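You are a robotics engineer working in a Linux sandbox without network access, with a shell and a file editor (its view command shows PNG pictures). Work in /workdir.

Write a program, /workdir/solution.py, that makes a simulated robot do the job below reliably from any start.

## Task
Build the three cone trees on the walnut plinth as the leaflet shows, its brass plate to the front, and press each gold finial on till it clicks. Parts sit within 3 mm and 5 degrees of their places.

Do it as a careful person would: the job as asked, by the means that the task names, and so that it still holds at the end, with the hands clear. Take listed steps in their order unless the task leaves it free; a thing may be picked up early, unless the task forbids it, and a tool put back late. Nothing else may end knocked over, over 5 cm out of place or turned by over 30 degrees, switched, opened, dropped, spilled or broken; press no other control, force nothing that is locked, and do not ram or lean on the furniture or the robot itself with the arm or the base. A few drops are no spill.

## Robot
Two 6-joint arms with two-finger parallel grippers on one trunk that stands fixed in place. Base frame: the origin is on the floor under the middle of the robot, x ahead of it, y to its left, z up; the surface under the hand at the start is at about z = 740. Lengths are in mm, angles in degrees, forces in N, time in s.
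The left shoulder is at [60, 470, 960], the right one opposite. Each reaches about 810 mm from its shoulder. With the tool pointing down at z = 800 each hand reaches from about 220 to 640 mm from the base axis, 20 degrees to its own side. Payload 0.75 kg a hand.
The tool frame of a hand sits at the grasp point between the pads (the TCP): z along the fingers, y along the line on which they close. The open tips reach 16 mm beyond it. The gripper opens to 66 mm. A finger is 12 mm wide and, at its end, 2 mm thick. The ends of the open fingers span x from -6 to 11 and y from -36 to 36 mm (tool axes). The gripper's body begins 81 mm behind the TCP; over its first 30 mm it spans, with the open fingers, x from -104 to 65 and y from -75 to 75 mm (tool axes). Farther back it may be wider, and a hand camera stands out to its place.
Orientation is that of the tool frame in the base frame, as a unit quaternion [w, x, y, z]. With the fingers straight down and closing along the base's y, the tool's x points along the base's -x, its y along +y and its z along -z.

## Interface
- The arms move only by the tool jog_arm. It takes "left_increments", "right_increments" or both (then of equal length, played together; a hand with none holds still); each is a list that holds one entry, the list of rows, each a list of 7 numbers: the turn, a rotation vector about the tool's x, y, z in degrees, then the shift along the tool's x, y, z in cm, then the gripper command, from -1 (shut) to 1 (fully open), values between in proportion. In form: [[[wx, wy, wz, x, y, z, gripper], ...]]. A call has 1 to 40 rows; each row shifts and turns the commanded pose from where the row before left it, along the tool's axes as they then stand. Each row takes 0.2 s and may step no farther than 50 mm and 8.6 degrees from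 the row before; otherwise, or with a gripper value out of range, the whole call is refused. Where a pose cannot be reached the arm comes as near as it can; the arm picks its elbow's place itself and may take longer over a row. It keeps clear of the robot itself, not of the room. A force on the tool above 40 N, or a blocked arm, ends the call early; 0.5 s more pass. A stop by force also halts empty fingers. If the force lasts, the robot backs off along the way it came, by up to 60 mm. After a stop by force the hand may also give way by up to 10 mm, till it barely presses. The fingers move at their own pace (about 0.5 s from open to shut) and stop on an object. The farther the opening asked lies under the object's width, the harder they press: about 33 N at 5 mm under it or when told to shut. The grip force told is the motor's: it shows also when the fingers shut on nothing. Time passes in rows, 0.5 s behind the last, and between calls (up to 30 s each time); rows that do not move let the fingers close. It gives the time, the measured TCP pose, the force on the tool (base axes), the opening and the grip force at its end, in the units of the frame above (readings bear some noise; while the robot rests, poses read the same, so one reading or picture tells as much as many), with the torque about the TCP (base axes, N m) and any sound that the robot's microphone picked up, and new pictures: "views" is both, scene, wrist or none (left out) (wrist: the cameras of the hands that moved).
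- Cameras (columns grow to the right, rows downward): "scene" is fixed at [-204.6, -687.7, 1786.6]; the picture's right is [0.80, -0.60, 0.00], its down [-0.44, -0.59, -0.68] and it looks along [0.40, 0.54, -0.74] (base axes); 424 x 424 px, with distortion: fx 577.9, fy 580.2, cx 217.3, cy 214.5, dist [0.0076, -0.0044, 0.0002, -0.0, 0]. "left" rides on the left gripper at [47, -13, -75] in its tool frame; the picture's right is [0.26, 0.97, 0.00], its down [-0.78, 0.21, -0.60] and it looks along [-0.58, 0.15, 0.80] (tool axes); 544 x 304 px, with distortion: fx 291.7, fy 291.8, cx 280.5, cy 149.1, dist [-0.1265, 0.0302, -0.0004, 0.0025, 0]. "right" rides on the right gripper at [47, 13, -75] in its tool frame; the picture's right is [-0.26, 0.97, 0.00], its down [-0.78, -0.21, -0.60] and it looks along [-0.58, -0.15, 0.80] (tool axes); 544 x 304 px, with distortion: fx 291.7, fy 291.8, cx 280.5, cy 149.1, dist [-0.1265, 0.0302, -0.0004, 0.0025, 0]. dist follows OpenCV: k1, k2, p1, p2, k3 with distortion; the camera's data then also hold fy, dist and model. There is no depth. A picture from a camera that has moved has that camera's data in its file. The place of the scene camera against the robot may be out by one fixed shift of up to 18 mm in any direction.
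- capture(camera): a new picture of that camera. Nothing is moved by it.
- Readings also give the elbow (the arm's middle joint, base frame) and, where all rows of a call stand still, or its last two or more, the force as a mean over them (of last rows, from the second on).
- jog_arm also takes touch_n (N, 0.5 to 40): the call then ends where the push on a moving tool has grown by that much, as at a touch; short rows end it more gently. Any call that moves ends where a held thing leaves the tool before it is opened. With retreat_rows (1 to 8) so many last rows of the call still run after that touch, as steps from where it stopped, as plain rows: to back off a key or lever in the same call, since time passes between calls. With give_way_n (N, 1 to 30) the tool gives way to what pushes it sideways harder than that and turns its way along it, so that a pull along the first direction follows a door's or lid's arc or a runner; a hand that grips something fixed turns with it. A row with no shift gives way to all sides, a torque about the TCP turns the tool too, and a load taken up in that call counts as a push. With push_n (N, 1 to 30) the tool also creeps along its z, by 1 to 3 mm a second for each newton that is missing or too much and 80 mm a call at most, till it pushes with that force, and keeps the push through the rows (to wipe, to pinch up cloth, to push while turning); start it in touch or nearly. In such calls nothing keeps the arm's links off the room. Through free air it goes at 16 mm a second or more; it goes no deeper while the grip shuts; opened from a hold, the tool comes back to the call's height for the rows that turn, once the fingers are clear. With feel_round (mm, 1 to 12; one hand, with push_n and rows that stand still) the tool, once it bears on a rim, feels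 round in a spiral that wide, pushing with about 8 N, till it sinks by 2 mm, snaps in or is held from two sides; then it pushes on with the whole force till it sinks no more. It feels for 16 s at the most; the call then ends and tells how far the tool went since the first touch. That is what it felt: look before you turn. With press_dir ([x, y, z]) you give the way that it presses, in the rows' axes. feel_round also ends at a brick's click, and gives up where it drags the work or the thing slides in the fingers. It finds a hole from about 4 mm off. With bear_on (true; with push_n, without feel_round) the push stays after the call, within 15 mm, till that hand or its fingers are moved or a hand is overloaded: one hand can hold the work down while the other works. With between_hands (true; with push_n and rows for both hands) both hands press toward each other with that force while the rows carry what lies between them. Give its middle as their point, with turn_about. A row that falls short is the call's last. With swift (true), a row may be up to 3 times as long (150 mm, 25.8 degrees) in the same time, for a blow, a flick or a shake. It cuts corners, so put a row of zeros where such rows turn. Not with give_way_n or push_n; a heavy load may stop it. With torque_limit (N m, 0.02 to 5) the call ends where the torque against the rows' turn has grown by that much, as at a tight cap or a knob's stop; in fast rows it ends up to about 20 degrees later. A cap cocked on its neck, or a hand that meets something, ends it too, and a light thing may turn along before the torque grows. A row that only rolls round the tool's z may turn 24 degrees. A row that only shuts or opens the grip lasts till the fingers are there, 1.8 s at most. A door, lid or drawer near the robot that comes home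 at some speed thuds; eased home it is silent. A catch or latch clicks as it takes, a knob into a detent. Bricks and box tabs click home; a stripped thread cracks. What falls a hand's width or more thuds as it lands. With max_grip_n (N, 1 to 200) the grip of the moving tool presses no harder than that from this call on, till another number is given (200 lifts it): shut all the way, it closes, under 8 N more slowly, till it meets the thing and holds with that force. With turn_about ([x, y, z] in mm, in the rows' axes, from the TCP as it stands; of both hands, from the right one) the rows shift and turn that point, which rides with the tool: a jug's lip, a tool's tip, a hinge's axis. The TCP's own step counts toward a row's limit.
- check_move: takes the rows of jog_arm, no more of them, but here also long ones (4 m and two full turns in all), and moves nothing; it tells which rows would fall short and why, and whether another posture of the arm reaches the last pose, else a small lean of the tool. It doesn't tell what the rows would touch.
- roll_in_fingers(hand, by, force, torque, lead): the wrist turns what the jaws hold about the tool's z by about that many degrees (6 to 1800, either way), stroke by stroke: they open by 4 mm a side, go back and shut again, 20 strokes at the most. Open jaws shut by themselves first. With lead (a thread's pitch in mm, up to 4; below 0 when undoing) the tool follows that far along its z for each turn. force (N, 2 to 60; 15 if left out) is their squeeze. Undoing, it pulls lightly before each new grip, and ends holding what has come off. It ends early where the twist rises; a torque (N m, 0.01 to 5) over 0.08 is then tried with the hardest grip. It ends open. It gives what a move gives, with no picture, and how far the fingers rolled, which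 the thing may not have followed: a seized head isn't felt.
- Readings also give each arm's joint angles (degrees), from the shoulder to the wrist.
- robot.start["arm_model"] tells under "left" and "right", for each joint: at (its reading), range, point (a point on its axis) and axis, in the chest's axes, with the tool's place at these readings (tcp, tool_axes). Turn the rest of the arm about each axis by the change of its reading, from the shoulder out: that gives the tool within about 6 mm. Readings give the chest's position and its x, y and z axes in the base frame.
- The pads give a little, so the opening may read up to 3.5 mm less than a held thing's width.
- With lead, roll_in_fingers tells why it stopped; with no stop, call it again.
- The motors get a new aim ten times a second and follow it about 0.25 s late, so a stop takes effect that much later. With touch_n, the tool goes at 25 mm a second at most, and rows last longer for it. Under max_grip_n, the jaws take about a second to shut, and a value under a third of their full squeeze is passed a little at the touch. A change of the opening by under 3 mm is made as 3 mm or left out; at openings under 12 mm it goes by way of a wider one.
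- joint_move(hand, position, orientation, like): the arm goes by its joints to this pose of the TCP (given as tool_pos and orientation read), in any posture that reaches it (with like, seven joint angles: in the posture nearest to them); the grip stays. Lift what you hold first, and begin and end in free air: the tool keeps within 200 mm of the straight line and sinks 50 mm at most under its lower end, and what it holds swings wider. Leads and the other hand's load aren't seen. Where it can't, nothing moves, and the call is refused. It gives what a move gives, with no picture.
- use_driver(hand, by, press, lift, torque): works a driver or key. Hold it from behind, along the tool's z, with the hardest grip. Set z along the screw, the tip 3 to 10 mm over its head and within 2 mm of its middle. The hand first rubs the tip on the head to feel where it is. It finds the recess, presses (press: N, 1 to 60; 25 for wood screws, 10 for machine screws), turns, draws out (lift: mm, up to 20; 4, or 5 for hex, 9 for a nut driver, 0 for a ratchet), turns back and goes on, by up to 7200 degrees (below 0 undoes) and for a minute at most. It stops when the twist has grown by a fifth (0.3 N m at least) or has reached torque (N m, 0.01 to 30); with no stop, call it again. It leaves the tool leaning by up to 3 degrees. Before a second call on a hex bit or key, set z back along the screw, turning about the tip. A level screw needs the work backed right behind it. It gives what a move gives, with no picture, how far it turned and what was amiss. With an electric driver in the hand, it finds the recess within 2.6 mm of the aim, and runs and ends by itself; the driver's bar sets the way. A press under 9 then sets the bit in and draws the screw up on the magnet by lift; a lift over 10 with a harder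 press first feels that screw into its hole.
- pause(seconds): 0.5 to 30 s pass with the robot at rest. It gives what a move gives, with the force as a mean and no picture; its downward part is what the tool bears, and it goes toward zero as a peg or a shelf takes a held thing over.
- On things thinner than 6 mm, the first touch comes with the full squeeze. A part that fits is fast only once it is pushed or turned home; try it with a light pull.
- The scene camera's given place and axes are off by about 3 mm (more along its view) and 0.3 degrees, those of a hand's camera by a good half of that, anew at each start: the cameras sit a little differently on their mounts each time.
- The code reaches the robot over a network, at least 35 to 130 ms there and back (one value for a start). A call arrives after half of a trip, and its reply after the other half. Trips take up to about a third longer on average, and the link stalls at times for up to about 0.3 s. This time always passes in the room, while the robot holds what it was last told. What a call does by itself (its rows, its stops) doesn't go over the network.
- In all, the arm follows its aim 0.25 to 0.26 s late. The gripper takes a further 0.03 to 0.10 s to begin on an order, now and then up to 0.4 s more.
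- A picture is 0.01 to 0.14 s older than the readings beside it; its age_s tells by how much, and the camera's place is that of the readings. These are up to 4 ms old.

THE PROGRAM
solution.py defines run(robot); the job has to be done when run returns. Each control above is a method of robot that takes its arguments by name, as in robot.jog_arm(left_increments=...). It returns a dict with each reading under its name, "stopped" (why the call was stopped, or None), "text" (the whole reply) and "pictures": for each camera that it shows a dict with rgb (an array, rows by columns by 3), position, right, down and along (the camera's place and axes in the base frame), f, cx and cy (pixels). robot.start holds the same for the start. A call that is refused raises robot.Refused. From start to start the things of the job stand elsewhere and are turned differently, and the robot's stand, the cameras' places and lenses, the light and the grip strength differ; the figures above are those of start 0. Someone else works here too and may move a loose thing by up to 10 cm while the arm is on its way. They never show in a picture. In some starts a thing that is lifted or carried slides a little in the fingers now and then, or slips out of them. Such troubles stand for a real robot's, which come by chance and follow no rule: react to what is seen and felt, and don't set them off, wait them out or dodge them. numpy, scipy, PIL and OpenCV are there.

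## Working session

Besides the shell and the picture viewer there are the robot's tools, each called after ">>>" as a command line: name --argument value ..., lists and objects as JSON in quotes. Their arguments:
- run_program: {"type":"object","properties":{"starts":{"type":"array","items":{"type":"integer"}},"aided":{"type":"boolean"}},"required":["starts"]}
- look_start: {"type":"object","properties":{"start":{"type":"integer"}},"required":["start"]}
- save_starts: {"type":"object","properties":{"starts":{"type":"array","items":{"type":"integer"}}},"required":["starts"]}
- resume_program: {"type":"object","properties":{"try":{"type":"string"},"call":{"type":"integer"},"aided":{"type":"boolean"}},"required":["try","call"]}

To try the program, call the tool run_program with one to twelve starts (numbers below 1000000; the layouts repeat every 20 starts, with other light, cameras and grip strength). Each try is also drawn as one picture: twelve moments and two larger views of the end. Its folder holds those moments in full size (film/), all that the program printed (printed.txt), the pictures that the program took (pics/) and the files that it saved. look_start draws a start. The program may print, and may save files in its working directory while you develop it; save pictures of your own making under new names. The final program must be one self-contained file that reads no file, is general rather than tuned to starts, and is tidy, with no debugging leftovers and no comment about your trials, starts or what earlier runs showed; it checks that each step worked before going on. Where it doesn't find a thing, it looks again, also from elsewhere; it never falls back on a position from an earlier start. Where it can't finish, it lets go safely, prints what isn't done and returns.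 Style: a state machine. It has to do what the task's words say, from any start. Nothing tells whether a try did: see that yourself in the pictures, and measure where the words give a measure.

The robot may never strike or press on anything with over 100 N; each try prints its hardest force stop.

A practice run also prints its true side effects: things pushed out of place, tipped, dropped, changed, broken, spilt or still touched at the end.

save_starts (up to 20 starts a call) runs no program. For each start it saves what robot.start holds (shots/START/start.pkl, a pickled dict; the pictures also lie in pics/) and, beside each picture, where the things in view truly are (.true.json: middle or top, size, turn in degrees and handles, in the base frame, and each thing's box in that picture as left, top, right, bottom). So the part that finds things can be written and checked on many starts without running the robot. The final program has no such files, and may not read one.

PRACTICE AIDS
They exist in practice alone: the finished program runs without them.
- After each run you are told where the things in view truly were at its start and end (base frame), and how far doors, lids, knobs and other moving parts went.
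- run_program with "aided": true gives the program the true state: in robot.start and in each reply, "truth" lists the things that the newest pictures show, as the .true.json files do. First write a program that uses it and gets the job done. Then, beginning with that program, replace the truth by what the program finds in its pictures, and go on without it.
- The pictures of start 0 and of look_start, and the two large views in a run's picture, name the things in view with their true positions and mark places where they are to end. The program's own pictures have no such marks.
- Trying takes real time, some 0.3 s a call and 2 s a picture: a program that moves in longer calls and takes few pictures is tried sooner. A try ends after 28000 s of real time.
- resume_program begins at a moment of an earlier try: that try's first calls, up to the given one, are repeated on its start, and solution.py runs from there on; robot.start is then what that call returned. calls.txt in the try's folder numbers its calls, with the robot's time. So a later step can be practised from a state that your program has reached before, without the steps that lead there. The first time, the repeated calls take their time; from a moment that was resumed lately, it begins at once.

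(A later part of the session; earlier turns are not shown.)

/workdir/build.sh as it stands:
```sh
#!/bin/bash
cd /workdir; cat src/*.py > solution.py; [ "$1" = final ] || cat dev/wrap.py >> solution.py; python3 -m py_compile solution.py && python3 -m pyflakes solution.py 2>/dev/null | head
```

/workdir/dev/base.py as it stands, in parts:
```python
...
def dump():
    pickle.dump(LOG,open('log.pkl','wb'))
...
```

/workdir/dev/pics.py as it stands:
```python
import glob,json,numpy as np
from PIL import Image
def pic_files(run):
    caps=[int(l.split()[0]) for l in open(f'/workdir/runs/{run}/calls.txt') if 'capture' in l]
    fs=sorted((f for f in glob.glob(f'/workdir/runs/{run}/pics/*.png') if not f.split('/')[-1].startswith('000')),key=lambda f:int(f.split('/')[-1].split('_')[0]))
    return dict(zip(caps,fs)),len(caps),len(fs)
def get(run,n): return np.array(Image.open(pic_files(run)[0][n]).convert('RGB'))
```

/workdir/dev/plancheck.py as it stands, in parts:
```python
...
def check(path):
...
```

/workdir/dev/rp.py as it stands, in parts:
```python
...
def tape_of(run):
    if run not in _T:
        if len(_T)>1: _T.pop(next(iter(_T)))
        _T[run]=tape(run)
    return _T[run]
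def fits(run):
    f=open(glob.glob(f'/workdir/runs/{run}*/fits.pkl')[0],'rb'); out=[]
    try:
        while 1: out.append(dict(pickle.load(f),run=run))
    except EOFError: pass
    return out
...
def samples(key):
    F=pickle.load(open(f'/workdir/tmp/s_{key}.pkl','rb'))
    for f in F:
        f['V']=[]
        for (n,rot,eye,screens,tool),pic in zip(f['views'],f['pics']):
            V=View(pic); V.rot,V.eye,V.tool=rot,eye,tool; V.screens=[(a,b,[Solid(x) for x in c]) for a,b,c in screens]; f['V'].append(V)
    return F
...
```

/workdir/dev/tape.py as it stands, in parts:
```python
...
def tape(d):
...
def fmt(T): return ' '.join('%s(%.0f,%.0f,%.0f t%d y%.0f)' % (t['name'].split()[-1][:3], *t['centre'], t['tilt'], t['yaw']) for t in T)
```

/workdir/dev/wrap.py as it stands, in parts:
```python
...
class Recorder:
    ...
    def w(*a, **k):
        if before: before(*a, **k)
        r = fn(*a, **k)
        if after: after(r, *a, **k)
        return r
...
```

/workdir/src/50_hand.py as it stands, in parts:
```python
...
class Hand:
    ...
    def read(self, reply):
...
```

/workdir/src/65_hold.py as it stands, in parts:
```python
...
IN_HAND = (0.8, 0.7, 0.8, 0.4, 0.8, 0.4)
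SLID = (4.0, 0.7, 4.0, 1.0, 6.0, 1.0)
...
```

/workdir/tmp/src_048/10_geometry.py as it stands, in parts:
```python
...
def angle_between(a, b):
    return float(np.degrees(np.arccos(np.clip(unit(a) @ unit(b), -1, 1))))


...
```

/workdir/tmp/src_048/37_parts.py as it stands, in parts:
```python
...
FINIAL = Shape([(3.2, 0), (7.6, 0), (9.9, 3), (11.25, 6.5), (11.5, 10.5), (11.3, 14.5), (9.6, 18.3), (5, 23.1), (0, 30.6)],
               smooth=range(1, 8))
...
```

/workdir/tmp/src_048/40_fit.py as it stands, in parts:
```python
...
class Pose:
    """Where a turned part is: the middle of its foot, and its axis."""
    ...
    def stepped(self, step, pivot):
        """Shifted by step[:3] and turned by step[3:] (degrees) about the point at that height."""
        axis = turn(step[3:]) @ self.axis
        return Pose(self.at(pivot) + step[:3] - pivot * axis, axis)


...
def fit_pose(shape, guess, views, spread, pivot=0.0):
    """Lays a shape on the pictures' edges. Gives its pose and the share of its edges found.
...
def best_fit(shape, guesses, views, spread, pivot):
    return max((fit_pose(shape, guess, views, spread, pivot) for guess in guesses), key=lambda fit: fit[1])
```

```bash
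cd /workdir
awk '/\[309 /{p=1} p' runs/053_start128/log.txt | cut -c1-260 | head -5; grep -n 'TROUBLE' runs/053_start128/log.txt; sed -n '/\[31[0-9] /,$p' runs/053_start128/log.txt | grep -v '      go ' | cut -c1-330 | head -80
```

```text
85:   TROUBLE 164 the finial was not seen where it had been
246:   TROUBLE 367 the finial is not on its tree
276:   TROUBLE 416 no finial can be reached
305:   TROUBLE 462 no finial can be reached
[311 t469 c38] inspect
   fit see_placed d [-0.4 -1.3 -0.8] foot [353.   90.3 913. ] tilt 0.6 sup 0.73 T[355.0, -116.0, 908.0] 0
   book 2 finial True 1
[312 t469 c38] choose
   == right finial [ 340.6 -377.1  757. ] tilt 90 -> None (array([ 297.4, -317.1,  757.5]), array([ 0.8, -0.5,  0. ])) lean 90 q [ 16.9  20.8 127.5   9.   33.5 -35.7]
[312 t469 c43] approach
   fit approach d [ 0.   0.6 -0. ] foot [ 340.4 -376.3  757. ] tilt 90.0 sup 0.41 T[355.0, -363.0, 757.0] 90
[316 t483 c43] grasp
   grip [ 4.9  0.  10.3] lean 90.1 open 21.8 y off 0.4
[322 t491 c43] carry
   held 323 [3.4 0.2 9.8] lean 91.0 side -0.4 open 21.8 mid [ 352.3 -363.8  802.7] T[356.0, -361.0, 803.0] 90
[323 t491 c43] leave
   held 325 [3.4 0.2 9.5] lean 90.8 side -0.4 open 21.8 mid [ 310.  -325.1  773.5] T[312.0, -321.0, 773.0] 89
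      sink 327 True 802:(-0.1 1.0 0.1) 765:(-0.2 -0.6 0.2) 762:(0.4 -0.0 0.5)
      sink 329 True 760:(0.2 -0.2 0.1) 757:(0.5 0.9 0.7)
[329 t499 c43] release
[332 t503 c43] choose
   == right finial [ 297.4 -317.1  757.5] tilt 90 -> 1 None lean 45 q [ 10.6  37.5 112.6  30.9  67.9  22.9]
[332 t503 c44] sight
   fit measured d [ 2.7  0.4 -0.1] foot [351.7 -13.3 883.9] tilt 0.4 sup 0.47 T[355.0, -116.0, 908.0] 0
[336 t513 c44] approach
   fit approach d [ 1.7 -1.8 -0.2] foot [ 298.8 -319.4  757.3] tilt 90.2 sup 0.65 T[315.0, -323.0, 756.0] 108
[339 t522 c45] grasp
   grip [4.1 0.  9.6] lean 45.4 open 21.8 y off -0.8
[345 t530 c45] carry
   held 346 [ 3.7  0.  11.6] lean 59.2 side -0.0 open 21.8 mid [ 312.7 -325.3  799.9] T[317.0, -322.0, 801.0] 108
[346 t530 c45] mate
   held 348 [ 3.6 -0.2 11.4] lean 59.1 side -0.2 open 21.8 mid [350.4 -11.8 975.1] T[354.0, -10.0, 973.0] 4
   fit measured d [-0.4 -0.5  0.5] foot [351.8 -13.2 884.4] tilt 0.6 sup 0.43 T[354.0, -10.0, 973.0] 4
      sink 355 True 802:(1.5 0.6 -0.1) 952:(0.4 0.5 -2.7) 949:(0.4 0.1 -0.1) 947:(0.6 0.1 -2.1) 942:(0.8 1.5 2.3) 940:(0.6 1.7 4.8) 939:(0.8 0.3 3.5) 937:(1.0 0.1 3.4)
      sink 359 True 938:(0.7 0.1 2.4) 935:(0.2 0.3 4.8) 934:(0.1 0.2 3.7) 932:(-0.6 -0.1 1.2)
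      sink 359 True 
[359 t548 c45] release
      !! 361 None ['heard: thud']
[362 t553 c45] inspect
   fit see_placed d [-2.  -1.3  1.8] foot [351.1 -15.5 935.3] tilt 0.2 sup 0.08 T[355.0, -116.0, 908.0] 0
   fit see_placed d [-1.7 -1.   1.7] foot [351.7 -15.4 935.2] tilt 2.0 sup 0.09 T[355.0, -116.0, 908.0] 0
   TROUBLE 367 the finial is not on its tree
[367 t560 c45] recover
[369 t563 c45] survey
   stock 13 [('broca', 256, -255, 745, 0), ('paisl', 472, -269, 746, 0), ('strip', 356, -249, 746, 0), ('spool', 506, -151, 746, 0), ('spool', 434, 36, 746, 0), ('spool', 228, -52, 746, 0), ('small', 356, 205, 747, 0), ('large', 520, 245, 746, 0), ('mediu', 240, 232, 746, 0), ('colla', 312, 320, 746, 0), ('colla', 461, 396, 746,
[416 t642 c56] choose
   TROUBLE 416 no finial can be reached
[416 t642 c57] recover
[416 t642 c57] survey
   stock 13 [('broca', 256, -255, 745, 0), ('paisl', 472, -269, 746, 0), ('strip', 355, -248, 746, 0), ('spool', 506, -151, 746, 0), ('spool', 434, 36, 746, 0), ('spool', 228, -52, 746, 0), ('small', 356, 205, 746, 0), ('large', 520, 245, 747, 0), ('mediu', 241, 232, 746, 0), ('colla', 460, 396, 746, 0), ('colla', 361, 439, 744,
[462 t728 c67] choose
   TROUBLE 462 no finial can be reached
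[462 t728 c68] recover
[462 t728 c68] finish
```

```bash
cd /workdir && cat dev/tape.py; cat dev/timeline.py | head -30
```

```text
import pickle,glob,numpy as np
def tape(d):
    R=[]
    for f in sorted(glob.glob(d+'/tape*.pkl')):
        with open(f,'rb') as h:
            while True:
                try:
                    x=pickle.load(h)
                    if isinstance(x,tuple): x[2].pop('pictures',None)
                    R.append(x)
                except Exception: break
    return R
def near(r, hand):
    P=np.array(r[hand+'_tool_pos']); T=[t for t in r.get('truth') or [] if 'fin' in t['name'] and t['centre'][2]>890]
    if not T: return []
    c=min(T,key=lambda t:np.linalg.norm((t['centre']-P)[:2]))['centre']
    return sorted((t for t in r['truth'] if np.hypot(*(np.array(t['centre'])-c)[:2])<40),key=lambda t:t['centre'][2])
def fmt(T): return ' '.join('%s(%.0f,%.0f,%.0f t%d y%.0f)' % (t['name'].split()[-1][:3], *t['centre'], t['tilt'], t['yaw']) for t in T)
import sys; sys.path.insert(0,'/workdir/dev')
from pics import *
run,lo=sys.argv[1],int(sys.argv[2]); hi=int(sys.argv[3]) if len(sys.argv)>3 else 9999
m,_,_=pic_files(run)
L=[l.split() for l in open(f'/workdir/runs/{run}/calls.txt')]
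s=run
for a,b in zip(L,L[1:]):
    n=int(b[0])
    if not lo<=n<hi: continue
    if n%20==0: s+=f'\n{n}: '
    s+=('L ' if 'left' in m[n].split('/')[-1] else 'R ') if b[-1]=='capture' else f'{float(b[1])-float(a[1]):.1f} '
print(s)
```

```bash
cd /workdir && python3 - <<'E'
import sys; sys.path.insert(0,'dev')
from tape import *
R=tape('runs/053_start128')
for n in range(347,363):
    name,k,r=R[n]
    T=[t for t in r.get('truth') or [] if ('fin' in t['name'] or 'long' in t['name']) and abs(t['centre'][1]+10)<75 and abs(t['centre'][0]-354)<40]
    print(n,name,r.get('right_tool_pos'),r.get('right_force'),r.get('right_opening'),fmt(T))
E
ls runs/053_start128/pics | tail -70 | head -20
```

```text
347 jog_arm [356.7, -9.3, 977.4] [3.3, 2.4, 3.8] 21.8 rod(355,-11,848 t0 y-106) fin(354,-10,973 t4 y-128)
348 capture None None None rod(355,-11,848 t0 y-106) fin(354,-10,973 t4 y-128)
349 jog_arm [358.0, -10.7, 967.3] [2.1, 2.9, 2.5] 21.8 rod(355,-11,848 t0 y-106) fin(356,-11,963 t4 y-128)
350 jog_arm [358.1, -11.2, 966.8] [3.1, 3.9, 0.3] 21.8 rod(355,-11,848 t0 y-106) fin(356,-12,963 t4 y-128)
351 jog_arm [358.4, -11.3, 962.2] [4.0, 3.8, 5.7] 21.8 rod(354,-10,848 t0 y-106) fin(356,-12,959 t3 y-128)
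352 jog_arm [358.6, -10.1, 962.0] [11.1, 8.7, 5.7] 21.8 rod(354,-10,848 t1 y-106) fin(356,-10,958 t2 y-128)
353 jog_arm [358.4, -10.0, 961.9] [-0.9, -0.7, 8.1] 21.8 rod(354,-9,847 t1 y-106) fin(356,-10,958 t2 y-128)
354 jog_arm [358.4, -11.1, 959.5] [4.4, 3.7, 6.2] 21.8 rod(353,-9,848 t1 y-106) fin(357,-12,956 t17 y-123)
355 jog_arm [358.5, -11.3, 957.8] [3.6, 1.9, 7.4] 21.1 rod(352,-9,848 t2 y-105) fin(358,-13,955 t28 y-117)
356 jog_arm [358.3, -11.3, 957.7] [0.8, 0.7, 6.5] 21.1 rod(352,-9,848 t2 y-105) fin(358,-13,955 t28 y-116)
357 jog_arm [357.8, -11.2, 957.6] [3.2, 2.6, 8.5] 21.1 rod(352,-9,847 t2 y-105) fin(358,-13,954 t30 y-116)
358 jog_arm [357.8, -11.3, 955.3] [0.7, 0.2, 9.0] 21.4 rod(352,-8,847 t2 y-105) fin(358,-14,952 t40 y-117)
359 jog_arm [357.1, -11.6, 950.9] [4.4, 4.6, 8.8] 21.1 rod(351,-8,847 t3 y-106) fin(358,-15,947 t60 y-122)
360 jog_arm [357.1, -11.7, 950.6] [0.0, 0.7, 3.1] 21.1 rod(351,-8,847 t3 y-106) fin(358,-15,947 t61 y-123)
361 jog_arm [357.0, -11.6, 950.7] [2.4, 2.2, -0.3] 44.2 rod(354,-11,848 t0 y-105) fin(352,53,785 t98 y-164)
362 jog_arm [398.4, -50.0, 976.8] [-10.2, -6.2, -1.0] 44.2 rod(354,-11,848 t0 y-105) fin(354,55,784 t108 y-155)
432_left.json
432_left.png
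435_left.json
435_left.png
438_right.json
438_right.png
440_right.json
440_right.png
442_right.json
442_right.png
444_right.json
444_right.png
446_right.json
446_right.png
448_right.json
448_right.png
450_right.json
450_right.png
452_right.json
452_right.png
```

```bash
cd /workdir
cat dev/rp.py; ls runs/047_start120 runs/053_start128 | head -60; cat src/40_fit.py
```

```text
exec(open('/workdir/dev/lib.py').read())
import io
def thaw(path):
    class U(pickle.Unpickler):
        def persistent_load(s, p):
            return {'robot': lambda: None, 'kind': lambda: LEAFLET[p[1]][p[2]], 'cls': lambda: globals()[p[1]], 'none': lambda: None}[p[0]]()
    return U(open(path,'rb')).load()
def state(run,n=None):
    fs=sorted(glob.glob(f'/workdir/runs/{run}*/state_*.pkl'),key=lambda f:int(f.split('_')[-1][:-4]))
    fs=[f for f in fs if n is None or int(f.split('_')[-1][:-4])<=n] or fs[:1]
    return thaw(fs[-1])
def hview(T,S,n):
    name,a,r=T[n]; h=a['camera']; kin=S['hands'][h=='right'].kin
    return HandView(r['pictures'][h],kin,next(x[2][h+'_opening'] for x in T[n:0:-1] if h+'_opening' in x[2]))
def kind_of(name): return next(k for st in LEAFLET for k in st if k.name.startswith(name))
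def overlay(V,shape,pose,half=None,out=460,edges=True):
    pts=visible_edges(V,shape,pose,5)[0] if edges else []
    return crop(V,pose.at(shape.height/2),half or max(shape.radius,shape.height/2)*1.3,pts,out)
def save(ims,cols,path='/workdir/tmp/a.png'):
    h=max(i.shape[0] for i in ims); w=max(i.shape[1] for i in ims); rows=(len(ims)+cols-1)//cols
    S=np.zeros((rows*h,cols*w,3),'u1')
    for k,i in enumerate(ims): S[k//cols*h:k//cols*h+i.shape[0],k%cols*w:k%cols*w+i.shape[1]]=i
    cv2.imwrite(path,S[...,::-1])
_T={}
def tape_of(run):
    if run not in _T:
        if len(_T)>1: _T.pop(next(iter(_T)))
        _T[run]=tape(run)
    return _T[run]
def fits(run):
    f=open(glob.glob(f'/workdir/runs/{run}*/fits.pkl')[0],'rb'); out=[]
    try:
        while 1: out.append(dict(pickle.load(f),run=run))
    except EOFError: pass
    return out
def fviews(F):
    T=tape_of(F['run']); out=[]
    for n,rot,eye,screens,tool in F['views']:
        name,a,r=T[n]; V=View(r['pictures'][a['camera']]); V.rot,V.eye,V.tool=rot,eye,tool
        V.screens=[(a,b,[Solid(x) for x in c]) for a,b,c in screens]; out.append(V)
    return out
def shape_of(name): return globals()[name] if name.isupper() else kind_of(name).shape
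def samples(key):
    F=pickle.load(open(f'/workdir/tmp/s_{key}.pkl','rb'))
    for f in F:
        f['V']=[]
        for (n,rot,eye,screens,tool),pic in zip(f['views'],f['pics']):
            V=View(pic); V.rot,V.eye,V.tool=rot,eye,tool; V.screens=[(a,b,[Solid(x) for x in c]) for a,b,c in screens]; f['V'].append(V)
    return F
def surveys(run):
    """(views, truths) of each tour of a run"""
    T=tape_of(run); S=state(run); L=[l.split() for l in open(glob.glob(f'/workdir/runs/{run}*/log.txt')[0]) if l.startswith('[')]; out=[]
    for a,b in zip(L,L[1:]):
        if a[-1] in('calibrate','survey','review'):
            ns=[n for n in range(int(a[0][1:])+1,int(b[0][1:])+1) if T[n][0]=='capture']
            if len(ns)>10: out.append(([hview(T,S,n) for n in ns],truths([(0,T[n][2]) for n in ns if 'truth' in T[n][2]]),ns[0]))
    return out
runs/047_start120:
calls.txt
film
film.png
fits.pkl
log.txt
pics
printed.txt
solution.py
state_119.pkl
state_153.pkl
state_208.pkl
state_256.pkl
state_313.pkl
state_360.pkl
state_417.pkl
state_463.pkl
state_48.pkl
state_520.pkl
state_569.pkl
state_616.pkl
state_656.pkl
state_691.pkl
state_728.pkl
state_767.pkl
state_800.pkl
state_83.pkl
state_836.pkl
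state_865.pkl
state_900.pkl
state_936.pkl
state_949.pkl
state_996.pkl
tape0000.pkl
tape0321.pkl
tape0570.pkl
tape0868.pkl

runs/053_start128:
calls.txt
film
film.png
fits.pkl
log.txt
pics
printed.txt
solution.py
state_121.pkl
state_157.pkl
state_214.pkl
state_241.pkl
state_257.pkl
state_285.pkl
state_312.pkl
state_332.pkl
state_416.pkl
state_462.pkl
state_48.pkl
state_85.pkl
tape0000.pkl


# ----------------------------------------------------------------------------- fitting edges

class Pose:
    """Where a turned part is: the middle of its foot, and its axis."""

    def __init__(self, foot, axis=UP):
        self.foot = np.array(foot, float)
        self.axis = unit(np.array(axis, float))

    def at(self, height):
        return self.foot + height * self.axis

    def moved(self, rot, pos):
        return Pose(rot @ self.foot + pos, rot @ self.axis)

    def within(self, rot, pos):
        return Pose((self.foot - pos) @ rot, self.axis @ rot)

    def stepped(self, step, pivot):
        """Shifted by step[:3] and turned by step[3:] (degrees) about the point at that height."""
        axis = turn(step[3:]) @ self.axis
        return Pose(self.at(pivot) + step[:3] - pivot * axis, axis)


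class Trace:
    """The picture's edges across the curves of a model."""

    def __init__(self, view, points, tangents, pivot, axis, window):
        uv = view.project(points)
        along = unit(view.project(points + 0.05 * tangents) - uv)
        across = along[:, ::-1] * [1, -1]
        shift = np.stack([((view.project(points + 0.05 * e) - uv) * across).sum(1) for e in np.eye(3)], 1) / 0.05
        self.jacobian = np.hstack([shift, np.radians(np.cross(points - pivot, shift))])
        self.swelling = (unit(np.cross(axis, np.cross(points - pivot, axis))) * shift).sum(1, keepdims=True)
        self.offsets = np.arange(-np.ceil(window), np.ceil(window) + 0.1, 0.5)
        reach = np.arange(-np.ceil(window) - 1, np.ceil(window) + 1.1, 0.5)
        line = uv[:, None] + reach[:, None] * across[:, None]
        before, on, after = (sample(view.light, line + k * along[:, None]) for k in (-1.0, 0.0, 1.0))
        mean = (before + on + after) / 3
        slope = np.linalg.norm(mean[:, 2:] - mean[:, :-2], axis=-1)
        aslant = np.linalg.norm(after - before, axis=-1)[:, 1:-1] / 2
        contrast = np.maximum(slope - 1.3 * aslant, 0)[:, 1:-1] / sample(view.level, line[:, 2:-2])
        self.strength = contrast ** 2 / (contrast ** 2 + 0.15 ** 2)
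        low, mid, high = slope[:, :-2], slope[:, 1:-1], slope[:, 2:]
        self.peaks = np.where((mid >= low) & (mid > high), self.strength, 0.0)
        self.peak_at = self.offsets + np.clip(0.25 * (high - low) / np.maximum(2 * mid - low - high, 1e-6), -0.3, 0.3)

    def scores(self, steps):
        """Summed edge strength for each trial step of the model."""
        index = np.rint((steps @ self.jacobian.T - self.offsets[0]) * 2).astype(int)
        padded = np.pad(self.strength, ((0, 0), (1, 1)))
        return padded[np.arange(len(padded)), np.clip(index + 1, 0, padded.shape[1] - 1)].sum(1)

    def pulls(self, step, sigma):
        """For each point the likeliest edge's offset, and its weight."""
        likely = self.peaks * np.exp(-0.5 * ((self.peak_at - (self.jacobian @ step[:6])[:, None]) / sigma) ** 2)
        rows, best = np.arange(len(likely)), likely.argmax(1)
        return self.peak_at[rows, best], likely[rows, best]


def visible_edges(view, shape, pose, spacing_px=2.5):
    """The shape's edge points and tangents in the room that the view should show."""
    frame = frame_of(pose.axis)
    distance = np.linalg.norm(pose.at(shape.height / 2) - view.eye)
    points, tangents = shape.edges((view.eye - pose.foot) @ frame, spacing_px * distance / view.focal[0])
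    points, tangents = points @ frame.T + pose.foot, tangents @ frame.T
    keep = view.sees(points)
    return points[keep], tangents[keep]


def traces_of(shape, pose, views, pivot, spread):
    """A trace for each view that shows the shape, as wide as the spread calls for."""
    traces = []
    for view in views:
        middle = pose.at(shape.height / 2)
        scale = view.focal[0] / np.linalg.norm(middle - view.eye)
        if view.inside(view.project(middle), -scale * max(shape.radius, shape.height / 2)):
            points, tangents = visible_edges(view, shape, pose)
            play = spread[:3].max() + np.radians(spread[3:].max()) * max(shape.radius, shape.height - pivot, pivot)
            if len(points) >= 8:
                traces.append(Trace(view, points, tangents, pose.at(pivot), pose.axis, min(3 + 2.5 * play * scale, 80)))
    return traces


def fit_pose(shape, guess, views, spread, pivot=0.0):
    """Lays a shape on the pictures' edges. Gives its pose and the share of its edges found.

    spread is how far the guess may be off: three shifts, and three turns about the point at
    the pivot's height. Edges may all show a little outside or inside the shape."""
    spread = np.array(spread, float) + 1e-3
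    traces = traces_of(shape, guess, views, pivot, spread)
    count = sum(len(trace.jacobian) for trace in traces)
    if count < 20:
        return guess, 0.0
    noise = np.random.default_rng(0).normal(size=(1200, 6)) * spread
    best = np.zeros((1, 6))
    for width in (1.2, 0.4, 0.15, 0.06):
        steps = np.vstack([best, np.resize(best, noise.shape) + width * noise])
        scores = sum(trace.scores(steps) for trace in traces) / count - 0.006 * ((steps / spread) ** 2).sum(1)
        best = steps[np.argsort(-scores)[:12]]
    total, firmness = best[0], np.append(spread, 0.15) ** -2
    for sigmas in ((2.0, 1.4, 1.0), (1.0, 0.8, 0.8)):
        traces = traces_of(shape, guess.stepped(total, pivot), views, pivot, np.zeros(6))
        if not traces:
            return guess, 0.0
        jacobian, step = np.vstack([np.hstack([trace.jacobian, trace.swelling]) for trace in traces]), np.zeros(7)
        for sigma in sigmas:
            offsets, weights = np.hstack([trace.pulls(step, sigma) for trace in traces])
            weighed = jacobian.T * weights
            step = np.linalg.solve(weighed @ jacobian + np.diag(firmness), weighed @ offsets - firmness * [*total, 0])
        total = total + step[:6]
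    return guess.stepped(total, pivot), float(weights.mean())


def best_fit(shape, guesses, views, spread, pivot):
    return max((fit_pose(shape, guess, views, spread, pivot) for guess in guesses), key=lambda fit: fit[1])
```

```bash
cd /workdir && cat > dev/t_pivot.py <<'E'
exec(open('/workdir/dev/rp.py').read())
import os
if not os.path.exists('tmp/s_heldfin.pkl'):
    out=[]
    for d in sorted(glob.glob('runs/047_*')):
        run=d.split('/')[-1]
        for f in fits(run):
            if f['who']=='look' and f['name']=='finial':
                T=tape_of(run); f['pics']=[T[v[0]][2]['pictures'][T[v[0]][1]['camera']] for v in f['views']]; out.append(f)
    pickle.dump(out,open('tmp/s_heldfin.pkl','wb'))
F=samples('heldfin'); print(len(F))
def look(g,views):
    pose, support = fit_pose(FINIAL, g, views, IN_HAND, 12)
    swings = [0] if support > 0.38 else range(-45, 46, 15) if support > 0.12 else range(-90, 91, 15)
    slid, better = best_fit(FINIAL, [g.stepped(np.array([0,0,0,0,s,0.]),12) for s in swings], views, SLID, 12)
    return (slid if better > max(support+.12,.35) else pose), support, better
for f in F[1::3]:
    P=Pose(*f['pose']); s=''
    for sw in (-60,-40,-25,25,40,60):
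        g=P.stepped(np.array([0,0,0,0,sw,0.]),12); p,a,b=look(g,f['V'])
        s+=' | %.2f %.2f %3.0f'%(a,b,angle_between(p.axis,g.axis))
    print(f['run'][-3:],f['n'],'lean %3.0f'%np.degrees(np.arctan2(-P.axis[0],-P.axis[2])),'%.2f'%f['support'],s)
E
./build.sh final; time python3 dev/t_pivot.py
```

```text
74
120 853 lean  11 0.62  | 0.43 0.49   0 | 0.42 0.47   0 | 0.40 0.52   3 | 0.34 0.62  24 | 0.23 0.62  39 | 0.26 0.59  59
120 914 lean  35 0.64  | 0.44 0.30   0 | 0.09 0.72  43 | 0.27 0.72  28 | 0.35 0.72  21 | 0.37 0.72  36 | 0.41 0.45   0
121 873 lean  10 0.58  | 0.29 0.47  41 | 0.39 0.37   0 | 0.32 0.59  25 | 0.32 0.59  25 | 0.20 0.59  40 | 0.24 0.59  59
121 966 lean  55 0.61  | 0.34 0.65  56 | 0.33 0.68  38 | 0.35 0.68  23 | 0.33 0.69  27 | 0.33 0.69  42 | 0.36 0.42   0
122 778 lean  10 0.56  | 0.42 0.39   0 | 0.37 0.57  40 | 0.40 0.46   0 | 0.35 0.57  25 | 0.23 0.57  40 | 0.26 0.56  59
122 847 lean  55 0.55  | 0.24 0.57  56 | 0.35 0.57  38 | 0.33 0.57  23 | 0.29 0.59  27 | 0.34 0.59  42 | 0.34 0.42   0
123 808 lean  25 0.68  | 0.34 0.63  55 | 0.48 0.52   0 | 0.24 0.72  26 | 0.47 0.59   8 | 0.35 0.71  40 | 0.27 0.70  58
123 869 lean  10 0.63  | 0.46 0.47   0 | 0.39 0.34   0 | 0.32 0.64  25 | 0.26 0.64  25 | 0.20 0.64  40 | 0.29 0.58  55
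124 755 lean  25 0.70  | 0.23 0.66  56 | 0.46 0.55   0 | 0.19 0.70  26 | 0.46 0.58   7 | 0.33 0.71  39 | 0.27 0.71  59
124 828 lean  55 0.64  | 0.14 0.68  56 | 0.35 0.68  36 | 0.41 0.41   0 | 0.22 0.70  28 | 0.36 0.70  43 | 0.35 0.66  61
125 753 lean  18 0.79  | 0.49 0.51   0 | 0.41 0.48   0 | 0.33 0.78  25 | 0.42 0.57   5 | 0.33 0.77  40 | 0.24 0.76  59
125 837 lean  10 0.68  | 0.44 0.43   0 | 0.38 0.40   0 | 0.48 0.55   0 | 0.40 0.54   4 | 0.28 0.68  39 | 0.26 0.57  51
126 737 lean  45 0.62  | 0.47 0.44   0 | 0.22 0.63  36 | 0.53 0.58   0 | 0.22 0.63  24 | 0.30 0.63  39 | 0.34 0.63  58
126 801 lean  10 0.64  | 0.46 0.49   0 | 0.33 0.67  38 | 0.40 0.58   8 | 0.39 0.53   7 | 0.26 0.66  43 | 0.25 0.57  50
127 872 lean  10 0.41  | 0.27 0.30   0 | 0.21 0.39  48 | 0.18 0.39  33 | 0.19 0.42  26 | 0.18 0.42  41 | 0.17 0.40  50
127 945 lean  34 0.46  | 0.35 0.46   0 | 0.41 0.35   0 | 0.33 0.50  17 | 0.20 0.49  31 | 0.28 0.49  46 | 0.27 0.45  56
128 827 lean  45 0.47  | 0.39 0.39   0 | 0.24 0.52  37 | 0.45 0.48   0 | 0.26 0.51  27 | 0.25 0.51  42 | 0.30 0.48  61
128 982 lean  35 0.46  | 0.40 0.29   0 | 0.38 0.36   0 | 0.26 0.50  28 | 0.22 0.49  25 | 0.26 0.49  40 | 0.29 0.45  57
129 826 lean  19 0.61  | 0.33 0.47  55 | 0.29 0.67  40 | 0.30 0.67  25 | 0.34 0.65  24 | 0.29 0.65  39 | 0.29 0.55  53
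129 907 lean  10 0.53  | 0.44 0.46   0 | 0.41 0.40   0 | 0.38 0.52  25 | 0.24 0.54  25 | 0.16 0.54  40 | 0.24 0.46  55
129 933 lean  25 0.62  | 0.28 0.59  55 | 0.29 0.62  36 | 0.31 0.62  21 | 0.36 0.62  11 | 0.35 0.62  26 | 0.31 0.62  49
130 812 lean  10 0.62  | 0.44 0.44   0 | 0.41 0.40   0 | 0.44 0.50   0 | 0.37 0.60  24 | 0.27 0.60  39 | 0.31 0.58  48
130 851 lean  44 0.61  | 0.42 0.39   0 | 0.21 0.62  39 | 0.50 0.55   0 | 0.27 0.61  25 | 0.29 0.61  40 | 0.34 0.58  59
132 807 lean  35 0.64  | 0.42 0.32   0 | 0.10 0.70  45 | 0.27 0.70  30 | 0.38 0.70  22 | 0.37 0.70  37 | 0.38 0.42   0
132 847 lean  55 0.71  | 0.16 0.74  56 | 0.27 0.75  36 | 0.37 0.75  21 | 0.25 0.76  28 | 0.36 0.76  43 | 0.38 0.38   0
real	0m13.090s
user	0m20.429s
sys	0m1.214s
```

```bash
cd /workdir && cat > dev/t_pivot2.py <<'E'
exec(open('/workdir/dev/rp.py').read())
F=samples('heldfin'); print(len(F))
def look(g,views):
    pose, support = fit_pose(FINIAL, g, views, IN_HAND, 12)
    slid, better = best_fit(FINIAL, [g.stepped(np.array([0,0,0,0,s,0.]),12) for s in range(-90,91,15)], views, SLID, 12)
    return slid, support, better
z=[];w={}
for f in F:
    P=Pose(*f['pose']); p,a,b=look(P,f['V']); z.append((round(b-a,2),round(angle_between(p.axis,P.axis))))
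print(sorted(z)[::-1][:20])
for f in F[1::3]:
    P=Pose(*f['pose'])
    for sw in (-60,-40,-25,25,40,60):
        g=P.stepped(np.array([0,0,0,0,sw,0.]),12); p,a,b=look(g,f['V']); w.setdefault(sw,[]).append((round(b-a,2),round(angle_between(p.axis,P.axis))))
for k,v in w.items(): print(k,sorted(v)[:8], max(e for _,e in v))
E
time python3 dev/t_pivot2.py
```

```text
74
[(0.09, 4), (0.07, 4), (0.05, 5), (0.05, 4), (0.05, 0), (0.04, 7), (0.04, 4), (0.04, 3), (0.04, 3), (0.04, 1), (0.03, 27), (0.03, 9), (0.03, 4), (0.03, 3), (0.03, 3), (0.03, 2), (0.03, 1), (0.03, 1), (0.03, 0), (0.02, 5)]
-60 [(0.07, 5), (0.1, 46), (0.12, 2), (0.13, 4), (0.15, 0), (0.15, 1), (0.16, 0), (0.16, 2)] 46
-40 [(0.08, 8), (0.12, 0), (0.12, 53), (0.18, 1), (0.18, 8), (0.19, 1), (0.2, 0), (0.2, 0)] 53
-25 [(0.07, 3), (0.09, 4), (0.12, 1), (0.14, 0), (0.16, 1), (0.16, 8), (0.17, 0), (0.21, 0)] 53
25 [(0.23, 0), (0.23, 1), (0.24, 0), (0.24, 1), (0.24, 1), (0.25, 2), (0.25, 14), (0.27, 0)] 47
40 [(0.22, 6), (0.23, 0), (0.24, 2), (0.25, 1), (0.26, 2), (0.27, 14), (0.32, 0), (0.33, 1)] 47
60 [(0.18, 5), (0.2, 2), (0.21, 4), (0.23, 2), (0.24, 0), (0.27, 2), (0.29, 0), (0.29, 0)] 11
real	0m29.305s
user	0m57.467s
sys	0m0.152s
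```

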